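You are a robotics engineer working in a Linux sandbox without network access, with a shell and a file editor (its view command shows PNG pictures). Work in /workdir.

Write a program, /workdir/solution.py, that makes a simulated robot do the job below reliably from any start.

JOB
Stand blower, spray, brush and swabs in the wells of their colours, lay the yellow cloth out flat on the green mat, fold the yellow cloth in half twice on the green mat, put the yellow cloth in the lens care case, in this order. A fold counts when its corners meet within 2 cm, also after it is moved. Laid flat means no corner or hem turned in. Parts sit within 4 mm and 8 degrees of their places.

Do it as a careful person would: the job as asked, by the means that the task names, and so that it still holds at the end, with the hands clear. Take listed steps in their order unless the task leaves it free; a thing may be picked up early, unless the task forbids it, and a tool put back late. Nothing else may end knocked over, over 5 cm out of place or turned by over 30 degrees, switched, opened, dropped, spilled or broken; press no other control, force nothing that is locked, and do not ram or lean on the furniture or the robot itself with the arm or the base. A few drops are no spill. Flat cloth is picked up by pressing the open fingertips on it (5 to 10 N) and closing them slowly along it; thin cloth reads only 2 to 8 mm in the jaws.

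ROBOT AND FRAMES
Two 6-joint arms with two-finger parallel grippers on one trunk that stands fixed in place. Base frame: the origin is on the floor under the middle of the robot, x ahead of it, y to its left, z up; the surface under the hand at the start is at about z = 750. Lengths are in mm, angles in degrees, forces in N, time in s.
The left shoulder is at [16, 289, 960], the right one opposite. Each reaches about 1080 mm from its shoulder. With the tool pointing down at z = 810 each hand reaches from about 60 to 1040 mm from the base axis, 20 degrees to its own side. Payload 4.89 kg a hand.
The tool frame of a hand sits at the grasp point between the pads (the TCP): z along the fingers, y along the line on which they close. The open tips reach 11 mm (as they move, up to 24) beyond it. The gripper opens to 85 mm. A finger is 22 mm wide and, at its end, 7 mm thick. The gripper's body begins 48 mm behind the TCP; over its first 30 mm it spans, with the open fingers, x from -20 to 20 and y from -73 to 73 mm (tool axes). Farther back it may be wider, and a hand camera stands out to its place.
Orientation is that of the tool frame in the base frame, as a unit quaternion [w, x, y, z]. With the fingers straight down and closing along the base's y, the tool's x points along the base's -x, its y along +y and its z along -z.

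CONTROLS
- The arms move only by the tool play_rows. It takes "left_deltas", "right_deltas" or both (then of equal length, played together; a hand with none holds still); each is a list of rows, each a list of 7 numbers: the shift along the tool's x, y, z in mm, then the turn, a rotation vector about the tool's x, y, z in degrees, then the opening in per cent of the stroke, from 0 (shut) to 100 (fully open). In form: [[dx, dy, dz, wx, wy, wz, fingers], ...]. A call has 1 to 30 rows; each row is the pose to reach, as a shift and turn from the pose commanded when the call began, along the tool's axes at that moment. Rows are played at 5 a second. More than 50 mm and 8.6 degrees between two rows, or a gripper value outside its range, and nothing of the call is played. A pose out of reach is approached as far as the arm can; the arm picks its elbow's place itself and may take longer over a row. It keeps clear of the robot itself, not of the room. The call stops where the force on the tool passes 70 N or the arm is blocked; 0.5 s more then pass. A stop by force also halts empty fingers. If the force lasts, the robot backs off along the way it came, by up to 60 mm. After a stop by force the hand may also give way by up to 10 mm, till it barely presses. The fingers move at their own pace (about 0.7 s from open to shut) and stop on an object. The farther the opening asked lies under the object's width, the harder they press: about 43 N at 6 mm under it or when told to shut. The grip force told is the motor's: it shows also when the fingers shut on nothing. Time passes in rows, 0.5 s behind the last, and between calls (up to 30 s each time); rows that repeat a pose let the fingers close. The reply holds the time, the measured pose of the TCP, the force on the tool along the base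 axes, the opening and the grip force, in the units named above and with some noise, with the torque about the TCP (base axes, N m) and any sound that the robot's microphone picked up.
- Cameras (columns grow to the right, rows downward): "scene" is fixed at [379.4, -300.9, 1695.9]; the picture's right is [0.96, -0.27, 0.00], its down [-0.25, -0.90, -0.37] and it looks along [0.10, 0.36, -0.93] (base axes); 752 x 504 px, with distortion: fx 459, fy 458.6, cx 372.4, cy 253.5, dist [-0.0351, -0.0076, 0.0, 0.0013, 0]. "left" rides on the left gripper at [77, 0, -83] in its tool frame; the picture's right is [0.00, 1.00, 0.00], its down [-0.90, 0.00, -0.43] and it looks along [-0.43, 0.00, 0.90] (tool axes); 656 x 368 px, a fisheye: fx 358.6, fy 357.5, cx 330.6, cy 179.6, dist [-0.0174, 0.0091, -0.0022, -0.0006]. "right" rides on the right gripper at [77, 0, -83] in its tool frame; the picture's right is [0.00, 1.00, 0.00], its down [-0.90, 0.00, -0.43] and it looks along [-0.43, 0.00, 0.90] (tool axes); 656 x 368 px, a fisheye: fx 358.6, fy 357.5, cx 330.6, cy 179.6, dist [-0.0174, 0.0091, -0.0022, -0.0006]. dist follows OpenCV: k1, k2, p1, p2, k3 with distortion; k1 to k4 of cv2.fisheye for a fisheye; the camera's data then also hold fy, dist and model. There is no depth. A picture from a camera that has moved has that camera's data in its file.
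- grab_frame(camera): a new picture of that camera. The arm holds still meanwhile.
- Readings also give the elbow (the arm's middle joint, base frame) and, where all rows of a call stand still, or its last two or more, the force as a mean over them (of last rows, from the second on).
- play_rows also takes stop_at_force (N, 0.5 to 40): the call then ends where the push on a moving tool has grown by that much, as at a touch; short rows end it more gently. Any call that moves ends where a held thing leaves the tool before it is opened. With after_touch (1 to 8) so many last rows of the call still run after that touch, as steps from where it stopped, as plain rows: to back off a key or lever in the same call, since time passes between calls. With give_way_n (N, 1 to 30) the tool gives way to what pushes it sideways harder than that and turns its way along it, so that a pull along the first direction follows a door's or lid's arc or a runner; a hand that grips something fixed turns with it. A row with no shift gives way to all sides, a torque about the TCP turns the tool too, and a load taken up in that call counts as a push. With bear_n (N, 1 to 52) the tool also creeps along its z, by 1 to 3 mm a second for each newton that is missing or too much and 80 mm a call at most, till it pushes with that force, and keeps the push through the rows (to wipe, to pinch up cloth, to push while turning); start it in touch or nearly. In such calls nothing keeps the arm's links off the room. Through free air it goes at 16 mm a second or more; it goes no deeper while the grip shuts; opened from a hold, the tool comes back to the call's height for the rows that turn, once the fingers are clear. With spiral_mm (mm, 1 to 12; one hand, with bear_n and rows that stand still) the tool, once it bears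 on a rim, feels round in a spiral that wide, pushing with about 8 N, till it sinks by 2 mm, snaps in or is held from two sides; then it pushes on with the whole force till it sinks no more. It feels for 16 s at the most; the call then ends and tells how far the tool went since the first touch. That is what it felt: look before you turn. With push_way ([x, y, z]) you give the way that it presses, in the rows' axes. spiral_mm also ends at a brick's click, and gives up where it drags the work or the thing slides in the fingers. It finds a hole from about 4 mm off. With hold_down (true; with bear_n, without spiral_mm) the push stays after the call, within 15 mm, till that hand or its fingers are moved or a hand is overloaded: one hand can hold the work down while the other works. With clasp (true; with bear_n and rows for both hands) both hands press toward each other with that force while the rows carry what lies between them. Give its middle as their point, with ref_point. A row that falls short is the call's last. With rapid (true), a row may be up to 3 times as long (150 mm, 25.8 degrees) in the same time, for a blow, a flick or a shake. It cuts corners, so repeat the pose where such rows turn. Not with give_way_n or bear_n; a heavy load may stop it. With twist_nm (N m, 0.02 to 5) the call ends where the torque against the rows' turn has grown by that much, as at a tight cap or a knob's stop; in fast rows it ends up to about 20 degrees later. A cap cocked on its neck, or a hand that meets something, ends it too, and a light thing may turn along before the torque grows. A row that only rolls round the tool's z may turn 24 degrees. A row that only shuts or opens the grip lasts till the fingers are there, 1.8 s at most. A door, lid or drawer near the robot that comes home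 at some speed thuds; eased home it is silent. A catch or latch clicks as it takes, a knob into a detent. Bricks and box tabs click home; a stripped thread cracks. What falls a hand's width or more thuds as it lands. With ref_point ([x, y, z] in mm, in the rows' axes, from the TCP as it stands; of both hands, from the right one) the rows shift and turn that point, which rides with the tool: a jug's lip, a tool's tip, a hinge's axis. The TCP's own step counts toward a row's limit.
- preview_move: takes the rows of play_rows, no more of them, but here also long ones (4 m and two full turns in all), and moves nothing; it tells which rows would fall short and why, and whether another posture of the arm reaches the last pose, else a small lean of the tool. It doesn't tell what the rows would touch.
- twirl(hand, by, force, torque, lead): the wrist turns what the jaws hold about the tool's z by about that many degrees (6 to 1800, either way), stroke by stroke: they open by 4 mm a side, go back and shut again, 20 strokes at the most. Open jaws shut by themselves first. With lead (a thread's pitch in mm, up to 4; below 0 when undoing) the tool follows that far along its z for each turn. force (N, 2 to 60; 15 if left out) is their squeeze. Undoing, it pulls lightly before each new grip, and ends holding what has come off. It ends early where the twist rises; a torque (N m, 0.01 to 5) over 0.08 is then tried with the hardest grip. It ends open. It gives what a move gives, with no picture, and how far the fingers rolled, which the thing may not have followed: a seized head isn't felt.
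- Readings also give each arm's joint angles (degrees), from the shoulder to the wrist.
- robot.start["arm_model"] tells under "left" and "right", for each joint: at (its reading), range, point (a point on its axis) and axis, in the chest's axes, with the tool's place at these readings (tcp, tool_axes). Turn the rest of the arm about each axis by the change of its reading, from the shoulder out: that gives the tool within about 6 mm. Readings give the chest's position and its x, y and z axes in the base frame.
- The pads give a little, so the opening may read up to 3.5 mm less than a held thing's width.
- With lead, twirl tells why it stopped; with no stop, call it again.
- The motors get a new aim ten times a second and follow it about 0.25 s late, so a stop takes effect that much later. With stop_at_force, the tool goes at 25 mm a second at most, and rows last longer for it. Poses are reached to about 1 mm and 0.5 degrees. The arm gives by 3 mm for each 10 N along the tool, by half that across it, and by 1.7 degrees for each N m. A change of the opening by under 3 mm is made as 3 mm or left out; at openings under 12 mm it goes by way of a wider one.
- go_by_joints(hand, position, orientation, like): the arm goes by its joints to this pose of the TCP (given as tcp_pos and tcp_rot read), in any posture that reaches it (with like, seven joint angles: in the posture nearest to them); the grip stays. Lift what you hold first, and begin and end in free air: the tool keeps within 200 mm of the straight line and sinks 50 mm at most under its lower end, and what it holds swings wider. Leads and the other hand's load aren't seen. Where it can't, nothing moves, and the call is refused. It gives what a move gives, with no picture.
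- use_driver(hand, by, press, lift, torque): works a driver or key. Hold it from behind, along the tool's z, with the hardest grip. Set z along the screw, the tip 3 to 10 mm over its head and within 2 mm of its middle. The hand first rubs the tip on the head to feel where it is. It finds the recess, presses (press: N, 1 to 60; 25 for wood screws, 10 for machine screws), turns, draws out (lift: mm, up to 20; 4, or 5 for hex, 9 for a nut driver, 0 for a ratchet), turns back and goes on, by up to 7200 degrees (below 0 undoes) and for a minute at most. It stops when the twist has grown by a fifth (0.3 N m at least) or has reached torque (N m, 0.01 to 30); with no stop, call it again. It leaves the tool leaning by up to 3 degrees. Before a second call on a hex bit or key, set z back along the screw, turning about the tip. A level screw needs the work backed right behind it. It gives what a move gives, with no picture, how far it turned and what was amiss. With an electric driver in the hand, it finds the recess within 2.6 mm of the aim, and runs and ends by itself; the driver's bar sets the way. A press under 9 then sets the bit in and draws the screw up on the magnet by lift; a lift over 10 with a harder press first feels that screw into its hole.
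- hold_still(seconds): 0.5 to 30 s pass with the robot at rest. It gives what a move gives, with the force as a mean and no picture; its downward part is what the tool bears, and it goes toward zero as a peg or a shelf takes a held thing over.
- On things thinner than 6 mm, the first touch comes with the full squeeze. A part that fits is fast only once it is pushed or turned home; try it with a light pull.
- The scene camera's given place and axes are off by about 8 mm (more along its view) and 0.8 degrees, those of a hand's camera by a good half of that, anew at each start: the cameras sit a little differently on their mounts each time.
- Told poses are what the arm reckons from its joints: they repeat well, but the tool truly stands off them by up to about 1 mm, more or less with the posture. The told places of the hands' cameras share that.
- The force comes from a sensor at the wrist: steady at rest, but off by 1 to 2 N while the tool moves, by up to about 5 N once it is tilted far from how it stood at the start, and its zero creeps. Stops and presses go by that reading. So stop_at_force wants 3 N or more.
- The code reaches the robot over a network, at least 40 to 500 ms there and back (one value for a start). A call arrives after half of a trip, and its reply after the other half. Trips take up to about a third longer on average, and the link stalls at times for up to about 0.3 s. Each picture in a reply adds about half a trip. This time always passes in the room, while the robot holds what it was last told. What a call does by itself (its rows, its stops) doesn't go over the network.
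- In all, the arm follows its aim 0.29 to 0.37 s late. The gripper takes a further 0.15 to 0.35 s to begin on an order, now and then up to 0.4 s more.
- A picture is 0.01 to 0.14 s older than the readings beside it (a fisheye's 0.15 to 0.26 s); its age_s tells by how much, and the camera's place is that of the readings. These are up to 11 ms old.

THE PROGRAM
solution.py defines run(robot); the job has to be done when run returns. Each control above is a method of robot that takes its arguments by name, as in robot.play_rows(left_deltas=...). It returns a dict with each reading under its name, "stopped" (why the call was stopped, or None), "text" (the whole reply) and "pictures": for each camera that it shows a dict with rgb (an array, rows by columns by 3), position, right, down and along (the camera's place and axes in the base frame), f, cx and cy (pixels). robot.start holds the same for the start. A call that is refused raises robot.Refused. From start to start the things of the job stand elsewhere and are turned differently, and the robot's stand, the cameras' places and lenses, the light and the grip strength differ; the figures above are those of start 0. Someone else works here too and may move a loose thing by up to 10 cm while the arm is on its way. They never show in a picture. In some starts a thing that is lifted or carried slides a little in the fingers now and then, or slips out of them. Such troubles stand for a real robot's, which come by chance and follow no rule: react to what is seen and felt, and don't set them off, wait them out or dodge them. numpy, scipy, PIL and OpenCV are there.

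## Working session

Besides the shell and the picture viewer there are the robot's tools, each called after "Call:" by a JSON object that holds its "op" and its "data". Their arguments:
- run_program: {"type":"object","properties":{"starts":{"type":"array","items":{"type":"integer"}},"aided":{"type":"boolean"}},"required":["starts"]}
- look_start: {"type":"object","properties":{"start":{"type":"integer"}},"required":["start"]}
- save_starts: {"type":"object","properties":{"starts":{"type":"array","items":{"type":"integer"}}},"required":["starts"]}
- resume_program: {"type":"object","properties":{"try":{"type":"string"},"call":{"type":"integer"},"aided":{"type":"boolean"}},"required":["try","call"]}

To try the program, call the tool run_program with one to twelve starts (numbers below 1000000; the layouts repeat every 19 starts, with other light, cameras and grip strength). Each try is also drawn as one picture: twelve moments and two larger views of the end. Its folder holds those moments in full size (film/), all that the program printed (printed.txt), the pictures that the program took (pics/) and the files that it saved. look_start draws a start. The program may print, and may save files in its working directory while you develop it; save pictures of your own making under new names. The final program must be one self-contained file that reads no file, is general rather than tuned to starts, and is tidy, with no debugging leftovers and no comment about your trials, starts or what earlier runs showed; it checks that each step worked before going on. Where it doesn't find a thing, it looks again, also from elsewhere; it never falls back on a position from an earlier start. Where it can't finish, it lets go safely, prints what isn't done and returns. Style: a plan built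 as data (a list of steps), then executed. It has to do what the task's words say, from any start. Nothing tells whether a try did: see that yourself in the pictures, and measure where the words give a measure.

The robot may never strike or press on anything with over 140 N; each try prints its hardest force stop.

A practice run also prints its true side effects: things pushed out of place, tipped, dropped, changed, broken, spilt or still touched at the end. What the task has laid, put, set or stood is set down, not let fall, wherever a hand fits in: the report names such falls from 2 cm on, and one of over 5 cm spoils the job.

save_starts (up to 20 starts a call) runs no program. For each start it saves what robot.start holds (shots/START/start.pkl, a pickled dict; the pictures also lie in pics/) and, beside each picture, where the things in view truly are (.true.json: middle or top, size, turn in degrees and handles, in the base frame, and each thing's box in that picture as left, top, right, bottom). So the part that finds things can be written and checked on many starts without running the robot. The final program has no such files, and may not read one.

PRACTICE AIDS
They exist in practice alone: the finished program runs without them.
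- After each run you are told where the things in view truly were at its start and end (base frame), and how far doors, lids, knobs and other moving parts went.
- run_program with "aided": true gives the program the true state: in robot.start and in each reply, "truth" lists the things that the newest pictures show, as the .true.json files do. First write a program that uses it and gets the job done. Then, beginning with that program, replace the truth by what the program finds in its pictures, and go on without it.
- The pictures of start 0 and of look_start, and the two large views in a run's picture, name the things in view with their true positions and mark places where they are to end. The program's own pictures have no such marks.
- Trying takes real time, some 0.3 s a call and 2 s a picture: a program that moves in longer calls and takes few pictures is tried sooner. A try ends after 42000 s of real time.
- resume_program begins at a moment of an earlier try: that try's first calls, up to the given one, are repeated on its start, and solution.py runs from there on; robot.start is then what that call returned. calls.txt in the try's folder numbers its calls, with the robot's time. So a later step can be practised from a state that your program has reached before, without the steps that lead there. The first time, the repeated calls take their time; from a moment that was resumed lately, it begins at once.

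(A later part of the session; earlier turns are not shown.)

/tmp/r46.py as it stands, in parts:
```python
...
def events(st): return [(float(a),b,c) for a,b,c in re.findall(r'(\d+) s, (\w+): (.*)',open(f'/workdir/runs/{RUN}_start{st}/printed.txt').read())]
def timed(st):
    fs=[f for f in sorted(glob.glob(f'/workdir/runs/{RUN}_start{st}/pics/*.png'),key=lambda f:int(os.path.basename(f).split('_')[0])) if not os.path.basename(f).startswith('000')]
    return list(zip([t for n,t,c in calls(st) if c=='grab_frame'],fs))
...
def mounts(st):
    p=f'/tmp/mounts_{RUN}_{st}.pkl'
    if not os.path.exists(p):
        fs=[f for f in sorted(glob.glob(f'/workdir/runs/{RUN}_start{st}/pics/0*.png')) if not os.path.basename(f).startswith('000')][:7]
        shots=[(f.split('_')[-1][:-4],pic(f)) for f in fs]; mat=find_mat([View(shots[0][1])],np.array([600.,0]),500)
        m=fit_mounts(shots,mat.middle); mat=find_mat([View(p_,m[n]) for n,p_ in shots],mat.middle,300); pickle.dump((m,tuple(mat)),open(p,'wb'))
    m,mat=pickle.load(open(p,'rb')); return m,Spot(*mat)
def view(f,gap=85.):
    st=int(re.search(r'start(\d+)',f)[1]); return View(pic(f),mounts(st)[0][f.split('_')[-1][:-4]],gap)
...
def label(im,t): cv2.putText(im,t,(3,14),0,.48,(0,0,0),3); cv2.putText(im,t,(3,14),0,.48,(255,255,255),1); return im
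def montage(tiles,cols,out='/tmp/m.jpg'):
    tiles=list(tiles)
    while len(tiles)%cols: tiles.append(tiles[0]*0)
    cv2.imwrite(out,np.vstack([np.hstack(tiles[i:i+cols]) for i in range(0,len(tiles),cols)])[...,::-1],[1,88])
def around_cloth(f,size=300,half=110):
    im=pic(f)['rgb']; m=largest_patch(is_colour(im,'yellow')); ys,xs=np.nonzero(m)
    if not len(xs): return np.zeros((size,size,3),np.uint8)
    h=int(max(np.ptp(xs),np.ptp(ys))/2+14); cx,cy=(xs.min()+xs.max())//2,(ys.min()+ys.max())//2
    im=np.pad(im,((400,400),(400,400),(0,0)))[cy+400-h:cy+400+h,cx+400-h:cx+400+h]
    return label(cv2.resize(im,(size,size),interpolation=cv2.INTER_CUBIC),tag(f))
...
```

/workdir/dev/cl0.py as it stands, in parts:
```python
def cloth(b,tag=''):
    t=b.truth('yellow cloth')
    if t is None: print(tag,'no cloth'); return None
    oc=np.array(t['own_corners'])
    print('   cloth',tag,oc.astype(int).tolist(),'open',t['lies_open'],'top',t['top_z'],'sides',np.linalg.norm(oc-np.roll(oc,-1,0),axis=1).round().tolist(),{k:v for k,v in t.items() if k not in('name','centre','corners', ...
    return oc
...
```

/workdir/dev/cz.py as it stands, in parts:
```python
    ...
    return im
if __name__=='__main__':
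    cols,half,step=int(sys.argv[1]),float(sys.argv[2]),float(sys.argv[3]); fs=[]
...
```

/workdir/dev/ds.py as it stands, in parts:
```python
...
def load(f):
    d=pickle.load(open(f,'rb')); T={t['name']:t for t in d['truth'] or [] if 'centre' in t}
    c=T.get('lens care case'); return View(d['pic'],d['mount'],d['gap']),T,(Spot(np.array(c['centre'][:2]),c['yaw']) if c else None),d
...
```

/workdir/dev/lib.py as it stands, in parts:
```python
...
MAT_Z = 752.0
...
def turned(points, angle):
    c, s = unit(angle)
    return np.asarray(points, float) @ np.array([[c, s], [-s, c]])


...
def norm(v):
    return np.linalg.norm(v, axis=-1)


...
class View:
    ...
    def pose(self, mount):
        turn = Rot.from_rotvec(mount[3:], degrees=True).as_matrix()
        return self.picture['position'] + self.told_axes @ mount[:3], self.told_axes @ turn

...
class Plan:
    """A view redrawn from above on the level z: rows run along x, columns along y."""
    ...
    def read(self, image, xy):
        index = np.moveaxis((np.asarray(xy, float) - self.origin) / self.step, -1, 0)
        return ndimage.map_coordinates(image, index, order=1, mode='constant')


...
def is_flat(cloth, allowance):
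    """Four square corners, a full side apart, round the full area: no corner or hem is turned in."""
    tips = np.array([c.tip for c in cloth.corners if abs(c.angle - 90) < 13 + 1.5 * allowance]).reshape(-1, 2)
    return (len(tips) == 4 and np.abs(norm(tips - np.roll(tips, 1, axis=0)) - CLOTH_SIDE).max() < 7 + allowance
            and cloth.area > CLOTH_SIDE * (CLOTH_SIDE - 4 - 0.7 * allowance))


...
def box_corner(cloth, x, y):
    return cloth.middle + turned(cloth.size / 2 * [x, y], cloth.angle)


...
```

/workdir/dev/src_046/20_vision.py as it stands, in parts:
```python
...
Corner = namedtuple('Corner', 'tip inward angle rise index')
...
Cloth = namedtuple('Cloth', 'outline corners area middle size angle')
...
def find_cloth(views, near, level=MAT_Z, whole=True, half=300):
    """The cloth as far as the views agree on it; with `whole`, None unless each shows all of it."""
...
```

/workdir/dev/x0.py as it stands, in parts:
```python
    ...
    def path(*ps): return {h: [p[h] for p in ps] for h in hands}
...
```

View /tmp/m.jpg

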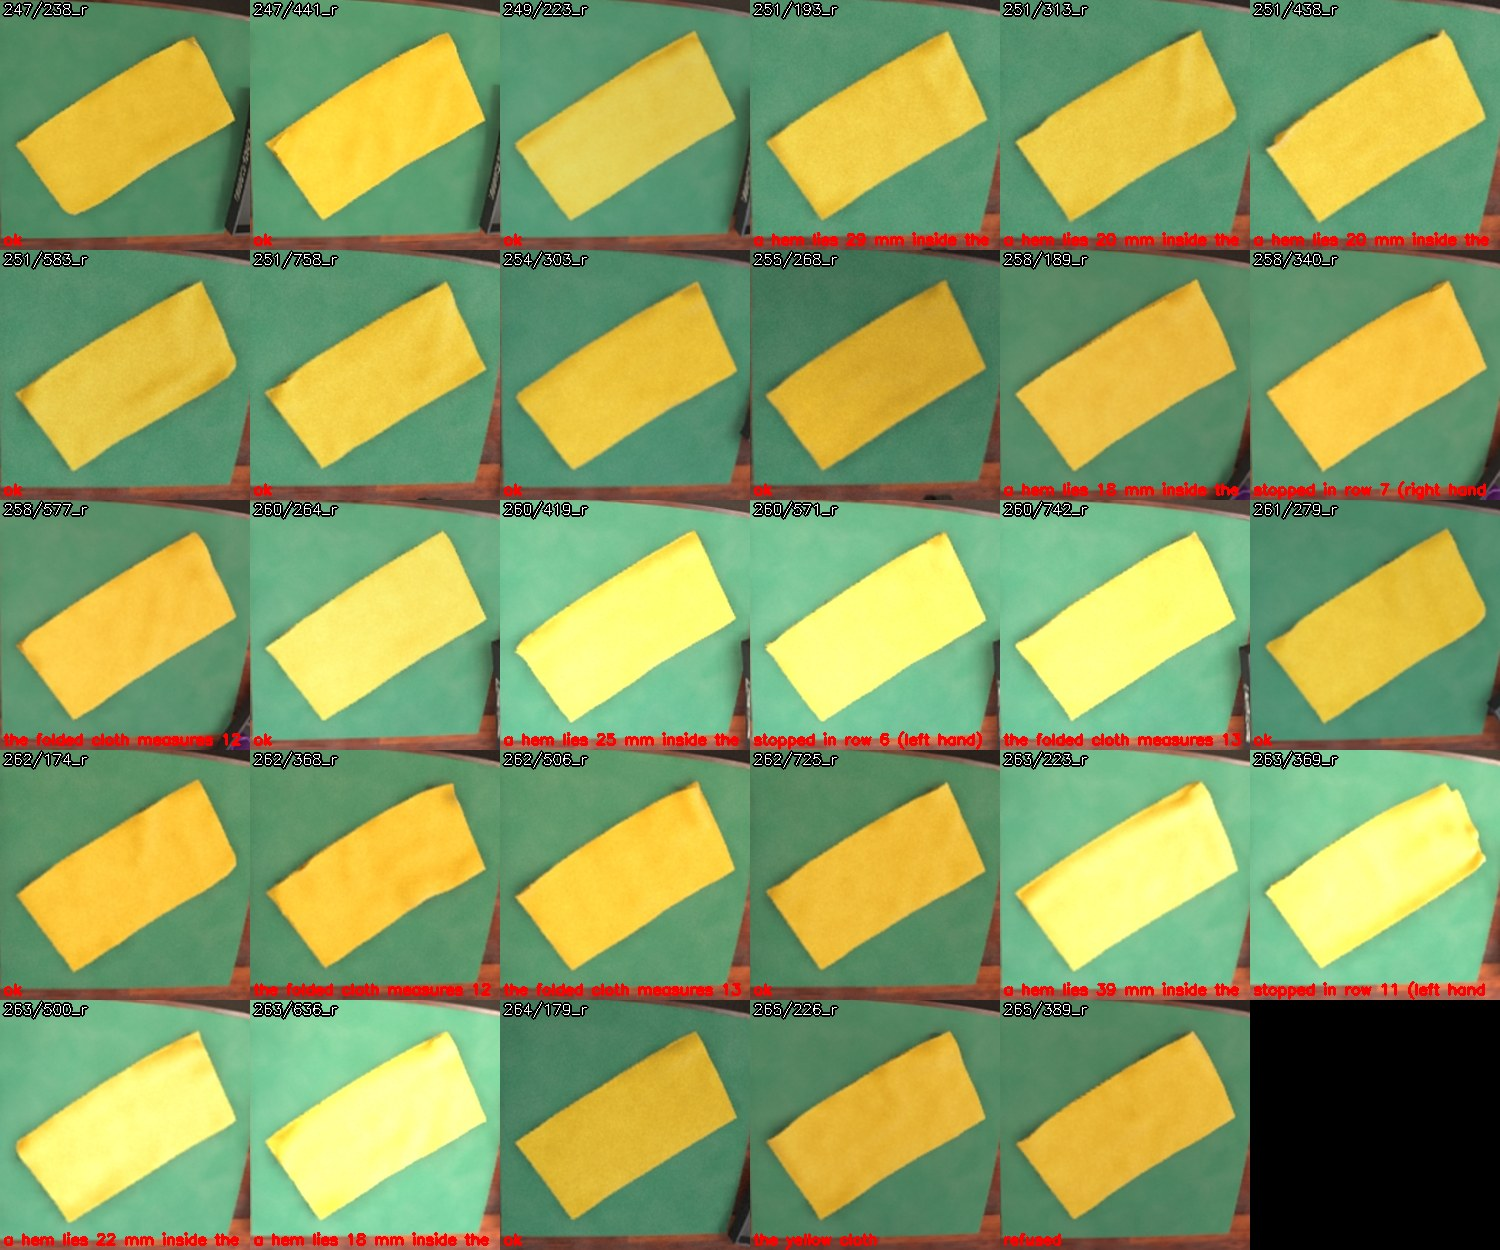

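```bash
cd /workdir; sed -n 296,312p dev/src/50_cloth.py; grep -n "def is_flat" -B2 -A22 dev/src/*.py | cut -c1-170 | head -60; grep -n "def find_cloth" -A60 dev/src/20_vision.py | cut -c1-170; cat > /tmp/b6.py <<'E'
exec(open('/tmp/r46.py').read())
def tops(st,t0,t1):
    fs=[(t,f) for t,f in timed(st) if t0<t<=t1+.6]
    out=[]
    for (t,f),(t2,f2) in zip(fs,fs[1:]+[(1e9,'')]):
        p=json.load(open(f[:-3]+'json'))
        if f.endswith('left.png') and p['position'][2]>1150: out.append((t,f,f2 if f2.endswith('right.png') and t2-t<1 else None))
    return out
if __name__=='__main__':
    a=sys.argv[1:]
    tiles=[]
    for k in range(0,len(a),3):
        for t,f,f2 in tops(int(a[k]),float(a[k+1]),float(a[k+2])):
            im=around_cloth(f,190); cv2.putText(im,f'{t:.0f}',(3,184),0,.5,(0,0,255),2); tiles.append(im)
    montage(tiles,8)
E
python3 /tmp/b6.py 247 1137 3000 249 583 3000
```

```text
def is_open(cloth):
    return is_spread(cloth) and cloth.area > 0.92 * CLOTH_SIDE ** 2


def is_square(cloth, tip):
    corner = corner_near(cloth, tip, 22)
    return corner is not None and abs(corner.angle - 90) < 17


def can_smooth(bench, cloth):
    """Whether the cloth lies square and open, with a sound hem and room to draw it on the side away from its ridge."""
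    lead = -bench.ridge
    return (is_open(cloth) and abs(cloth.angle - bench.mat.angle) < 25
            and all(is_square(cloth, box_corner(cloth, lead, side)) for side in (-1, 1))
            and norm(corner_of(cloth, lead, 1) - corner_of(cloth, lead, -1)) > CLOTH_SIDE - 12
            and (turned(cloth.outline - bench.mat.middle, -bench.mat.angle)[:, 0] * lead).max() < 131)

dev/src/20_vision.py-537-
dev/src/20_vision.py-538-
dev/src/20_vision.py:539:def is_flat(cloth, allowance):
dev/src/20_vision.py-540-    """Four square corners, a full side apart, round the full area: no corner or hem is turned in."""
dev/src/20_vision.py-541-    tips = np.array([c.tip for c in cloth.corners if abs(c.angle - 90) < 13 + 1.5 * allowance]).reshape(-1, 2)
dev/src/20_vision.py-542-    return (len(tips) == 4 and np.abs(norm(tips - np.roll(tips, 1, axis=0)) - CLOTH_SIDE).max() < 7 + allowance
dev/src/20_vision.py-543-            and cloth.area > CLOTH_SIDE * (CLOTH_SIDE - 4 - 0.7 * allowance))
518:def find_cloth(views, near, level=MAT_Z, whole=True, half=300):
519-    """The cloth as far as the views agree on it; with `whole`, None unless each shows all of it."""
520-    plans = [Plan(view, near, half, level + 2) for view in views]
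521-    patches = [yellow_patch(plan) for plan in plans]
522-    if whole and any((patch & ~ndimage.binary_erosion(plan.seen, iterations=3)).any() for plan, patch in zip(plans, patches)):
523-        return None
524-    common = largest_patch(np.all(patches, axis=0))
525-    if common.sum() < 3000:
526-        return None
527-    outline = outline_of(plans[0], common)
528-    rises = plans[0].read(ndimage.distance_transform_edt(np.any(patches, axis=0)), outline) - 1
529-    middle, size, angle = cv2.minAreaRect(outline.astype(np.float32))
530-    size = size[::-1] if abs(wrap(angle, 0, 180)) > 45 else size
531-    return Cloth(outline, corners_of(outline, rises), common.sum(), np.array(middle), np.array(size), wrap(angle, 0, 90))
532-
533-
534-def corner_near(cloth, xy, within):
535-    corners = [c for c in (cloth.corners if cloth else []) if norm(c.tip - xy) < within]
536-    return min(corners, key=lambda c: norm(c.tip - xy), default=None)
537-
538-
539-def is_flat(cloth, allowance):
540-    """Four square corners, a full side apart, round the full area: no corner or hem is turned in."""
541-    tips = np.array([c.tip for c in cloth.corners if abs(c.angle - 90) < 13 + 1.5 * allowance]).reshape(-1, 2)
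542-    return (len(tips) == 4 and np.abs(norm(tips - np.roll(tips, 1, axis=0)) - CLOTH_SIDE).max() < 7 + allowance
543-            and cloth.area > CLOTH_SIDE * (CLOTH_SIDE - 4 - 0.7 * allowance))
```

View /tmp/m.jpg

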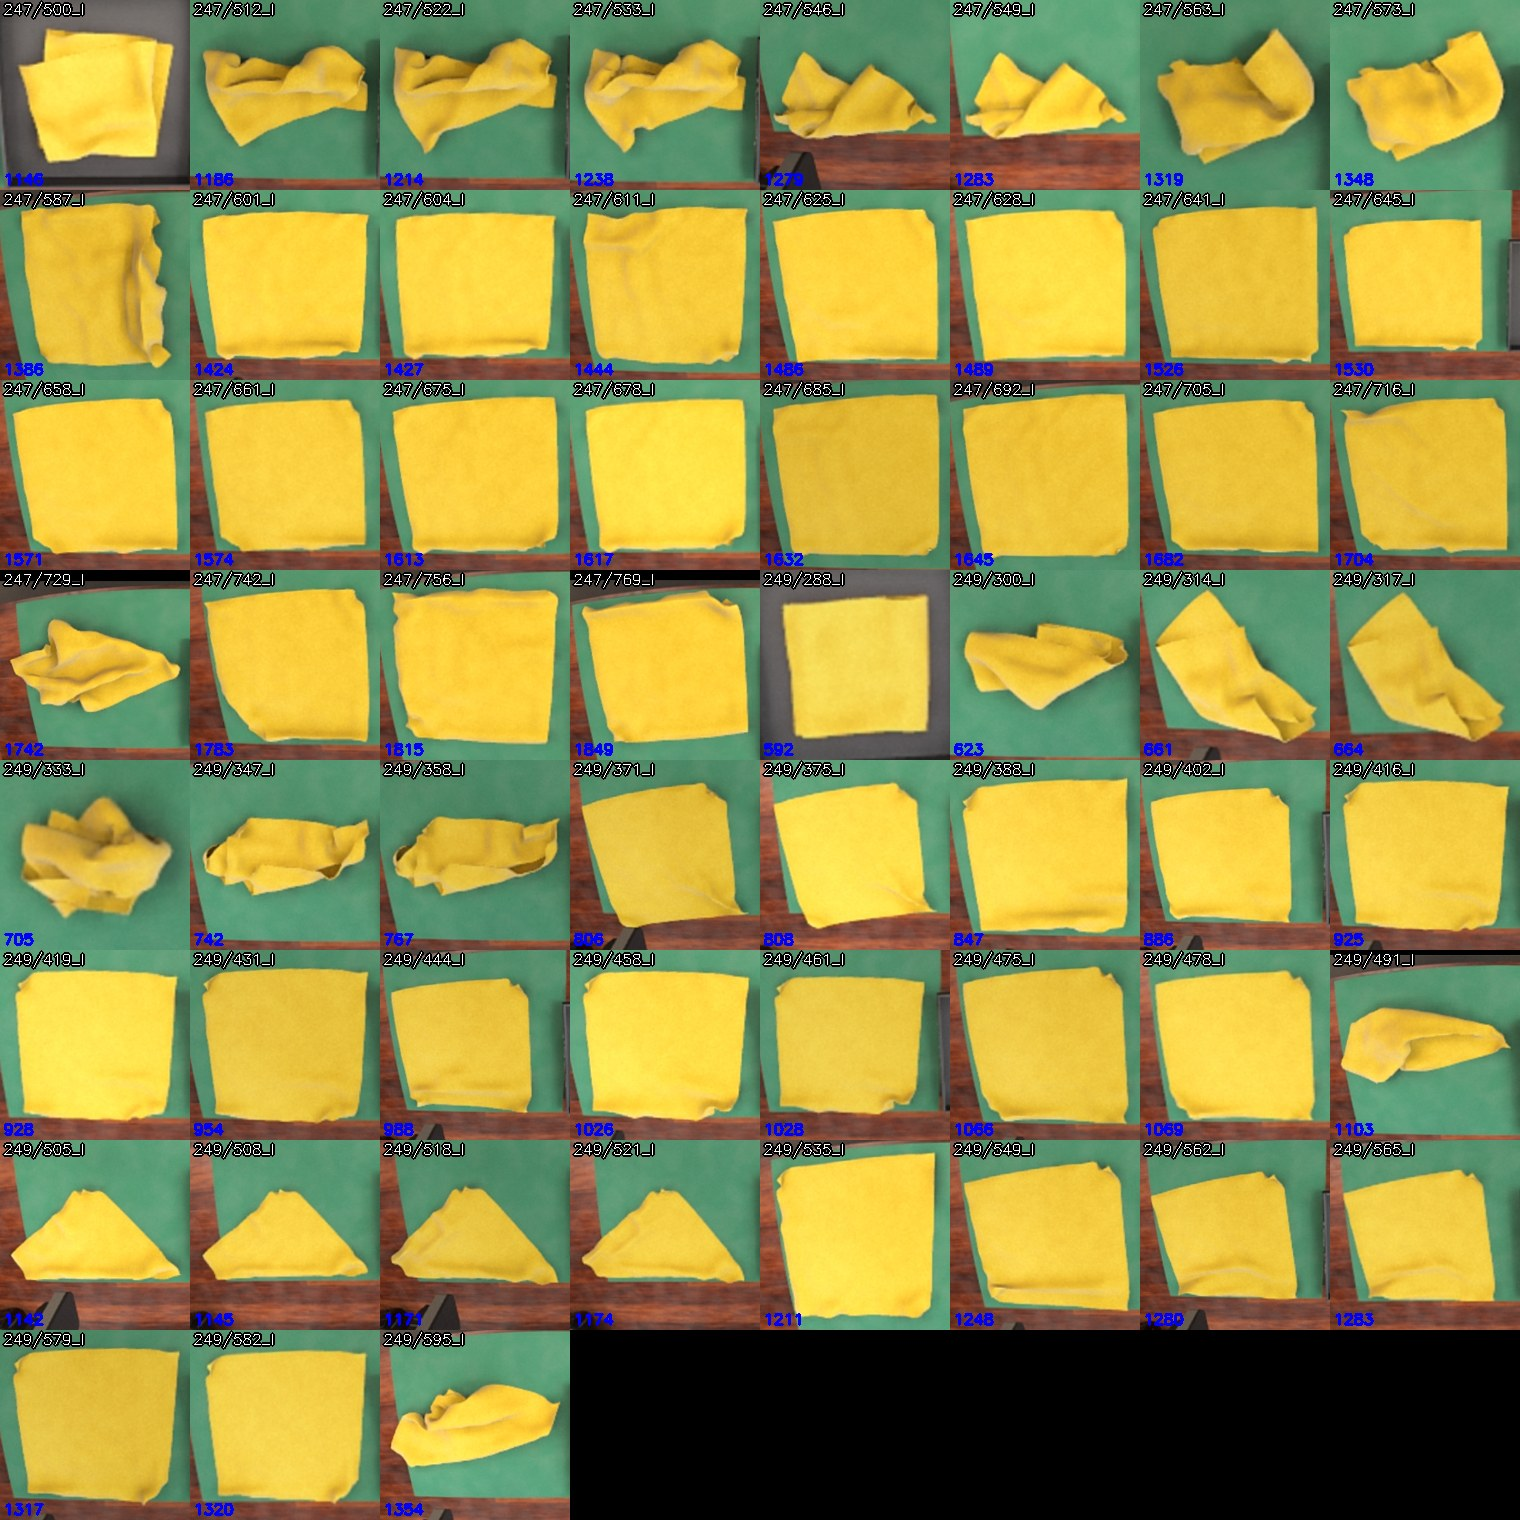

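```bash
cd /workdir; cat > /tmp/b7.py <<'E'
exec(open('/tmp/b6.py').read().split("if __name__")[0])
import pickle
def cloths(st):
    p=f'/tmp/cl_{RUN}_{st}.pkl'
    if not os.path.exists(p):
        out=[]; m,mat=mounts(st)
        for t,f,f2 in tops(st,0,5000):
            vs=[view(g) for g in (f,f2) if g]
            try: c=find_cloth(vs,mat.middle)
            except Exception as e: c=None
            if c: out.append((t,f,f2,tuple(c._replace(corners=[tuple(k) for k in c.corners]))))
        pickle.dump(out,open(p,'wb'))
    return [(t,f,f2,(lambda c:c._replace(corners=[Corner(*k) for k in c.corners]))(Cloth(*c))) for t,f,f2,c in pickle.load(open(p,'rb'))]
if __name__=='__main__':
    for st in STARTS[int(sys.argv[1])::2]: print(st,len(cloths(st)),flush=True)
E
(python3 /tmp/b7.py 0 & python3 /tmp/b7.py 1; wait); grep -n "def corners_of" -A32 dev/src/20_vision.py; grep -n "def outline_of" -A16 dev/src/20_vision.py
```

```text
249 27
247 43
254 10
251 44
258 49
255 9
261 12
260 44
263 53
262 42
265 18
264 5
502:def corners_of(outline, rises):
503-    """The pointed places of an outline."""
504-    before, after = outline - np.roll(outline, 9, axis=0), np.roll(outline, -9, axis=0) - outline
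505-    turns = np.degrees(np.arctan2(cross(before, after), (before * after).sum(axis=1)))
506-    rises = ndimage.uniform_filter1d(rises, 31, mode='wrap')
507-    corners = []
508-    for index in np.flatnonzero((turns > 35) & (turns == ndimage.maximum_filter1d(turns, 15, mode='wrap'))):
509-        one, two = (line_through(outline.take(index + way * np.arange(2, 17), axis=0, mode='wrap')) for way in (1, -1))
510-        angle = wrap(heading(two[1]) - heading(one[1]), 180)
511-        if 20 < angle < 150:
512-            tip = meeting(one, two)
513-            tip = tip if norm(tip - outline[index]) < 5 else outline[index]
514-            corners.append(Corner(tip, heading(one[1]) + angle / 2, angle, rises[index], index))
515-    return corners
516-
517-
518-def find_cloth(views, near, level=MAT_Z, whole=True, half=300):
519-    """The cloth as far as the views agree on it; with `whole`, None unless each shows all of it."""
520-    plans = [Plan(view, near, half, level + 2) for view in views]
521-    patches = [yellow_patch(plan) for plan in plans]
522-    if whole and any((patch & ~ndimage.binary_erosion(plan.seen, iterations=3)).any() for plan, patch in zip(plans, patches)):
523-        return None
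524-    common = largest_patch(np.all(patches, axis=0))
525-    if common.sum() < 3000:
526-        return None
527-    outline = outline_of(plans[0], common)
528-    rises = plans[0].read(ndimage.distance_transform_edt(np.any(patches, axis=0)), outline) - 1
529-    middle, size, angle = cv2.minAreaRect(outline.astype(np.float32))
530-    size = size[::-1] if abs(wrap(angle, 0, 180)) > 45 else size
531-    return Cloth(outline, corners_of(outline, rises), common.sum(), np.array(middle), np.array(size), wrap(angle, 0, 90))
532-
533-
534-def corner_near(cloth, xy, within):
493:def outline_of(plan, patch):
494-    contours, _ = cv2.findContours(patch.astype(np.uint8), cv2.RETR_EXTERNAL, cv2.CHAIN_APPROX_NONE)
495-    points = ndimage.gaussian_filter1d(plan.place(contours[0][:, 0]), 1.5, axis=0, mode='wrap')
496-    points = points if area_of(points) > 0 else points[::-1]
497-    points = np.vstack([points, points[:1]])
498-    along = np.concatenate([[0], np.cumsum(norm(np.diff(points, axis=0)))])
499-    return np.column_stack([np.interp(np.arange(0, along[-1], SPACING), along, c) for c in points.T])
500-
501-
502-def corners_of(outline, rises):
503-    """The pointed places of an outline."""
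504-    before, after = outline - np.roll(outline, 9, axis=0), np.roll(outline, -9, axis=0) - outline
505-    turns = np.degrees(np.arctan2(cross(before, after), (before * after).sum(axis=1)))
506-    rises = ndimage.uniform_filter1d(rises, 31, mode='wrap')
507-    corners = []
508-    for index in np.flatnonzero((turns > 35) & (turns == ndimage.maximum_filter1d(turns, 15, mode='wrap'))):
509-        one, two = (line_through(outline.take(index + way * np.arange(2, 17), axis=0, mode='wrap')) for way in (1, -1))
```

```bash
cd /workdir; ls /tmp/cl_046_* | wc -l; cat > /tmp/b8.py <<'E'
exec(open('/tmp/b7.py').read().split("if __name__=='__main__':\n    for st")[0])
def hem_corner(cloth,x,y):
    box=box_corner(cloth,x,y)
    local=turned(cloth.outline-box,-cloth.angle)*[-x,-y]
    ins=[np.median(local[(np.abs(local[:,1-k]-50)<22)&(local[:,k]<45),k]) for k in (0,1)]
    return box+turned(np.array(ins)*[-x,-y],cloth.angle)
if __name__=='__main__':
  for st in STARTS:
    ev=[t for t,k,txt in events(st) if txt.startswith('lay the')]
    for t,f,f2,c in cloths(st):
        if c.size.min()>215 and c.size.max()<275 and c.area>.88*246**2:
            b=[]
            for x,y in ((-1,-1),(-1,1),(1,1),(1,-1)):
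                h=hem_corner(c,x,y); b.append(int(round(norm(c.outline-h).min())))
            need=next((a for a in range(0,30) if is_flat(c,a)),99)
            print(st,int(t),tag(f),np.int32(c.size),'%.3f'%(c.area/246**2),b,'need',need,'ACCEPT' if any(abs(t-e)<1.5 for e in ev) else '')
E
python3 /tmp/b8.py 2>/dev/null
```

```text
12
247 297 247/146_l [239 245] 0.956 [12, 3, 3, 2] need 15 
247 331 247/161_l [248 246] 0.946 [11, 7, 1, 0] need 14 
247 371 247/176_l [240 248] 0.965 [10, 3, 0, 1] need 10 
247 412 247/191_l [239 248] 0.971 [2, 10, 3, 1] need 5 
247 448 247/206_l [238 247] 0.962 [10, 6, 1, 3] need 10 
247 485 247/220_l [239 248] 0.968 [4, 11, 4, 1] need 6 ACCEPT
247 952 247/416_l [242 247] 0.939 [12, 7, 4, 1] need 21 
247 967 247/424_l [250 245] 0.991 [7, 1, 2, 3] need 1 ACCEPT
247 1427 247/604_l [243 249] 0.938 [9, 2, 11, 2] need 29 
247 1443 247/611_l [248 245] 0.956 [7, 1, 17, 6] need 20 
247 1489 247/628_l [248 246] 0.974 [4, 15, 4, 1] need 15 
247 1530 247/645_l [245 248] 0.957 [16, 4, 12, 4] need 99 
247 1574 247/661_l [248 248] 0.981 [6, 16, 4, 23] need 26 
247 1616 247/678_l [248 248] 0.973 [7, 5, 21, 1] need 99 
247 1631 247/685_l [248 249] 0.994 [5, 3, 14, 2] need 19 
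247 1645 247/692_l [250 246] 0.991 [4, 4, 15, 2] need 16 
247 1682 247/705_l [240 246] 0.963 [5, 16, 2, 14] need 99 
247 1703 247/716_l [240 245] 0.937 [7, 13, 3, 18] need 99 
247 1782 247/742_l [241 243] 0.904 [2, 14, 5, 11] need 99 
247 1815 247/756_l [236 243] 0.909 [1, 4, 6, 13] need 27 
247 1849 247/769_l [239 246] 0.914 [1, 22, 7, 10] need 99 
249 373 249/182_l [245 247] 0.899 [2, 6, 15, 6] need 99 
249 408 249/196_l [239 246] 0.942 [4, 5, 6, 3] need 18 
249 422 249/204_l [246 248] 1.000 [3, 4, 1, 3] need 0 ACCEPT
249 808 249/375_l [247 247] 0.936 [4, 22, 3, 11] need 99 
249 846 249/388_l [239 247] 0.947 [22, 0, 13, 4] need 24 
249 886 249/402_l [249 245] 0.957 [6, 19, 3, 6] need 22 
249 927 249/419_l [246 247] 0.965 [20, 4, 14, 9] need 24 
249 953 249/431_l [243 249] 0.962 [17, 4, 13, 8] need 99 
249 987 249/444_l [249 247] 0.943 [6, 17, 10, 14] need 99 
249 1028 249/461_l [244 248] 0.947 [18, 4, 17, 6] need 99 
249 1069 249/478_l [250 249] 0.965 [6, 16, 2, 21] need 99 
249 1210 249/535_l [255 243] 0.968 [15, 1, 13, 3] need 23 
249 1248 249/549_l [248 248] 0.942 [2, 15, 5, 9] need 27 
249 1282 249/565_l [247 250] 0.932 [1, 16, 5, 10] need 99 
249 1319 249/582_l [247 248] 0.958 [17, 3, 22, 5] need 99 
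251 335 251/149_l [236 248] 0.926 [6, 3, 5, 3] need 21 
251 372 251/167_l [236 245] 0.955 [6, 2, 1, 3] need 11 
251 385 251/174_l [248 247] 1.008 [5, 2, 2, 4] need 0 ACCEPT
251 601 251/274_l [244 244] 0.912 [3, 8, 1, 5] need 26 
251 640 251/288_l [239 245] 0.960 [4, 3, 2, 4] need 9 
251 653 251/295_l [247 247] 0.995 [4, 1, 6, 5] need 2 ACCEPT
251 924 251/413_l [246 245] 0.971 [6, 8, 3, 6] need 12 
251 937 251/420_l [247 248] 0.992 [1, 6, 3, 7] need 2 ACCEPT
251 1264 251/558_l [246 246] 0.960 [7, 3, 8, 1] need 9 
251 1277 251/566_l [245 248] 0.994 [5, 2, 6, 2] need 1 ACCEPT
251 1639 251/712_l [245 238] 0.918 [6, 10, 3, 7] need 24 
251 1674 251/726_l [238 248] 0.954 [5, 3, 10, 1] need 11 
251 1687 251/733_l [249 245] 0.988 [5, 3, 9, 1] need 9 
251 1699 251/740_l [247 248] 0.995 [3, 1, 9, 1] need 7 ACCEPT
254 399 254/218_l [248 243] 0.938 [4, 4, 8, 2] need 19 
254 413 254/225_l [248 247] 1.001 [2, 3, 7, 2] need 5 
254 425 254/233_l [248 246] 1.001 [3, 3, 8, 1] need 4 
254 529 254/277_l [238 248] 0.960 [7, 7, 2, 4] need 12 
254 543 254/285_l [248 249] 1.002 [3, 3, 1, 2] need 0 ACCEPT
255 445 255/205_l [250 243] 0.967 [7, 3, 21, 3] need 99 
255 460 255/212_l [249 248] 1.006 [4, 1, 12, 3] need 10 
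255 475 255/220_l [250 246] 1.000 [3, 2, 9, 3] need 8 
255 514 255/234_l [238 251] 0.968 [3, 7, 1, 4] need 7 
255 530 255/242_l [247 249] 1.003 [2, 8, 1, 7] need 5 
255 544 255/249_l [245 248] 1.005 [3, 5, 2, 7] need 0 ACCEPT
258 305 258/162_l [247 247] 0.971 [5, 3, 3, 5] need 7 
258 318 258/170_l [251 244] 0.987 [3, 2, 2, 5] need 0 ACCEPT
258 579 258/286_l [248 239] 0.899 [1, 1, 5, 6] need 99 
258 618 258/301_l [248 248] 0.910 [6, 1, 2, 4] need 99 
258 650 258/315_l [249 248] 0.973 [4, 2, 4, 4] need 10 
258 664 258/322_l [248 247] 0.990 [3, 4, 5, 2] need 1 ACCEPT
258 901 258/422_l [239 244] 0.933 [6, 10, 3, 4] need 18 
258 915 258/429_l [248 245] 0.974 [9, 11, 4, 1] need 7 
258 928 258/436_l [246 247] 0.984 [9, 12, 3, 0] need 7 
258 965 258/450_l [240 248] 0.952 [3, 11, 0, 0] need 99 
258 999 258/464_l [239 249] 0.955 [3, 12, 1, 1] need 99 
258 1120 258/511_l [234 251] 0.902 [1, 10, 2, 10] need 29 
258 1176 258/532_l [241 241] 0.898 [6, 9, 5, 16] need 99 
258 1215 258/545_l [239 252] 0.952 [8, 5, 10, 2] need 12 
258 1229 258/553_l [250 249] 0.994 [3, 3, 11, 1] need 5 
258 1242 258/560_l [247 249] 0.991 [5, 2, 10, 1] need 6 ACCEPT
258 1444 258/643_l [237 246] 0.926 [3, 6, 16, 3] need 22 
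258 1482 258/659_l [245 249] 0.960 [4, 18, 1, 2] need 21 
258 1519 258/673_l [248 247] 0.964 [3, 17, 2, 1] need 16 
258 1559 258/686_l [239 250] 0.952 [18, 2, 2, 1] need 26 
258 1596 258/703_l [249 248] 0.953 [5, 15, 7, 2] need 14 
258 1620 258/716_l [238 246] 0.924 [5, 15, 2, 1] need 21 
258 1648 258/726_l [239 242] 0.917 [6, 17, 2, 9] need 99 
258 1692 258/743_l [244 249] 0.940 [10, 2, 13, 6] need 99 
258 1727 258/756_l [237 249] 0.935 [0, 3, 16, 4] need 21 
258 1762 258/769_l [235 251] 0.941 [2, 4, 15, 3] need 20 
258 1805 258/786_l [248 248] 0.957 [6, 17, 1, 1] need 21 
260 409 260/208_l [251 245] 0.944 [5, 5, 4, 3] need 14 
260 424 260/216_l [254 241] 0.974 [3, 1, 1, 2] need 4 
260 437 260/223_l [252 242] 0.969 [1, 2, 1, 2] need 6 
260 477 260/238_l [237 246] 0.949 [2, 3, 0, 2] need 13 
260 491 260/245_l [246 246] 0.992 [1, 3, 2, 3] need 0 ACCEPT
260 802 260/380_l [237 241] 0.896 [3, 6, 0, 3] need 99 
260 834 260/394_l [238 244] 0.941 [1, 3, 5, 2] need 16 
260 849 260/401_l [247 247] 0.994 [5, 3, 2, 1] need 0 ACCEPT
260 1095 260/499_l [248 243] 0.945 [1, 13, 6, 4] need 15 
260 1139 260/515_l [252 247] 1.003 [14, 5, 4, 2] need 13 
260 1176 260/532_l [251 246] 0.992 [14, 6, 9, 3] need 16 
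260 1216 260/546_l [241 246] 0.961 [5, 4, 2, 2] need 9 
260 1230 260/553_l [248 247] 0.998 [4, 3, 3, 7] need 0 ACCEPT
260 1456 260/645_l [248 246] 0.967 [12, 2, 4, 0] need 10 
260 1471 260/652_l [254 239] 0.932 [6, 3, 0, 1] need 99 
260 1504 260/666_l [247 245] 0.984 [12, 5, 3, 2] need 10 
260 1518 260/673_l [248 246] 0.988 [13, 4, 1, 2] need 10 
260 1532 260/680_l [250 245] 0.982 [12, 4, 1, 2] need 9 
260 1573 260/697_l [250 246] 0.990 [7, 5, 2, 2] need 3 
260 1587 260/704_l [247 241] 0.949 [12, 1, 1, 4] need 16 
260 1623 260/717_l [240 246] 0.953 [4, 7, 2, 1] need 11 
260 1636 260/724_l [246 248] 0.994 [0, 4, 4, 2] need 0 ACCEPT
261 315 261/179_l [245 245] 0.916 [13, 1, 21, 5] need 28 
261 353 261/194_l [243 246] 0.947 [5, 5, 3, 12] need 99 
261 366 261/201_l [250 247] 0.999 [3, 2, 4, 18] need 19 
261 377 261/209_l [248 247] 1.007 [3, 1, 4, 16] need 14 
261 416 261/224_l [241 247] 0.966 [5, 3, 3, 2] need 7 
261 429 261/231_l [245 243] 0.939 [3, 9, 5, 2] need 16 
261 465 261/245_l [239 248] 0.950 [4, 3, 2, 2] need 12 
261 478 261/253_l [247 245] 0.977 [3, 5, 4, 1] need 3 
261 490 261/260_l [249 246] 1.003 [4, 2, 4, 1] need 1 ACCEPT
262 278 262/147_l [249 245] 0.976 [6, 4, 3, 1] need 6 
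262 291 262/155_l [249 247] 1.006 [5, 3, 3, 1] need 0 ACCEPT
262 668 262/335_l [247 246] 0.952 [7, 4, 4, 1] need 12 
262 681 262/342_l [249 243] 0.986 [5, 2, 6, 1] need 4 
262 694 262/350_l [245 242] 0.956 [5, 2, 6, 1] need 12 ACCEPT
262 946 262/464_l [236 245] 0.918 [4, 4, 5, 3] need 24 
262 985 262/481_l [248 244] 0.956 [5, 10, 4, 6] need 11 
262 998 262/488_l [249 245] 0.991 [3, 3, 3, 6] need 1 ACCEPT
262 1421 262/673_l [244 247] 0.938 [6, 24, 5, 5] need 99 
262 1434 262/680_l [248 248] 0.973 [3, 23, 2, 2] need 99 
262 1446 262/687_l [250 245] 0.968 [3, 24, 3, 2] need 99 
262 1479 262/701_l [238 244] 0.937 [8, 3, 3, 3] need 20 
262 1491 262/708_l [247 247] 0.995 [3, 1, 4, 3] need 0 ACCEPT
263 287 263/159_l [239 242] 0.897 [4, 1, 17, 4] need 99 
263 317 263/174_l [233 247] 0.928 [4, 2, 5, 3] need 99 
263 351 263/189_l [239 245] 0.934 [8, 4, 6, 5] need 18 
263 365 263/196_l [248 243] 0.974 [4, 4, 7, 2] need 6 
263 379 263/204_l [248 245] 0.989 [4, 3, 5, 2] need 2 ACCEPT
263 694 263/344_l [250 247] 0.962 [5, 5, 1, 9] need 18 
263 707 263/351_l [246 247] 0.992 [4, 1, 2, 5] need 0 ACCEPT
263 947 263/454_l [247 248] 0.966 [5, 5, 3, 7] need 7 
263 961 263/462_l [247 246] 0.971 [1, 3, 2, 7] need 8 
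263 996 263/475_l [238 247] 0.946 [3, 11, 2, 6] need 19 
263 1009 263/483_l [247 245] 0.985 [4, 5, 4, 5] need 1 ACCEPT
263 1264 263/591_l [245 246] 0.943 [17, 1, 1, 6] need 22 
263 1278 263/598_l [247 247] 0.981 [12, 4, 5, 10] need 16 
263 1313 263/612_l [238 248] 0.947 [10, 0, 5, 9] need 14 
263 1326 263/619_l [249 248] 0.998 [7, 4, 4, 6] need 2 ACCEPT
263 1620 263/745_l [250 247] 0.984 [4, 3, 6, 13] need 22 
263 1633 263/752_l [254 242] 0.979 [3, 2, 5, 12] need 13 
263 1646 263/759_l [252 243] 0.973 [1, 2, 6, 11] need 19 
263 1680 263/772_l [249 245] 0.961 [1, 14, 5, 10] need 11 
263 1718 263/786_l [249 245] 0.910 [6, 5, 11, 5] need 26 
263 1753 263/799_l [236 248] 0.943 [1, 3, 9, 1] need 16 
263 1789 263/812_l [247 246] 0.910 [4, 4, 6, 0] need 99 
263 1819 263/826_l [234 250] 0.930 [1, 3, 12, 1] need 27 
264 268 264/152_l [251 245] 0.979 [5, 2, 8, 4] need 7 
264 280 264/159_l [251 249] 1.016 [2, 3, 5, 3] need 0 ACCEPT
265 318 265/174_l [243 242] 0.935 [1, 7, 14, 3] need 26 
265 359 265/192_l [250 247] 0.974 [8, 3, 10, 4] need 12 
265 372 265/199_l [249 249] 1.009 [3, 1, 5, 4] need 2 
265 384 265/207_l [247 248] 1.004 [3, 1, 6, 4] need 2 ACCEPT
265 740 265/364_l [248 246] 0.959 [5, 4, 2, 3] need 9 
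265 753 265/371_l [250 246] 0.996 [3, 5, 4, 1] need 1 ACCEPT
```

```bash
cd /workdir; cat > /tmp/b9.py <<'E'
exec(open('/tmp/b8.py').read().split("if __name__=='__main__':\n  for st")[0])
tiles=[]
want={247:(1489,1530,1574,1631,1645,1682),249:(808,846,886,927,1069,1319),258:(1482,1519,1559,1596,1727,1805),261:(366,377),262:(1434,),260:(1139,),263:(1264,1278)}
for st,ts in want.items():
    for t,f,f2,c in cloths(st):
        if any(abs(t-w)<1.1 for w in ts):
            hs=[hem_corner(c,x,y) for x,y in ((-1,-1),(-1,1),(1,1),(1,-1))]
            h=max(hs,key=lambda h:norm(c.outline-h).min())
            pair=[]
            for g in (f,f2 or f):
                p=Plan(view(g),h+(c.middle-h)*.1,38,MAT_Z+2,0.4); pair.append(np.ascontiguousarray(p.rgb).astype(np.uint8)[:188,:188])
            tiles.append(label(np.hstack(pair).copy(),f'{st} {t:.0f} b{norm(c.outline-h).min():.0f}'))
montage(tiles,4)
E
python3 /tmp/b9.py
```

```text
(no output)
```

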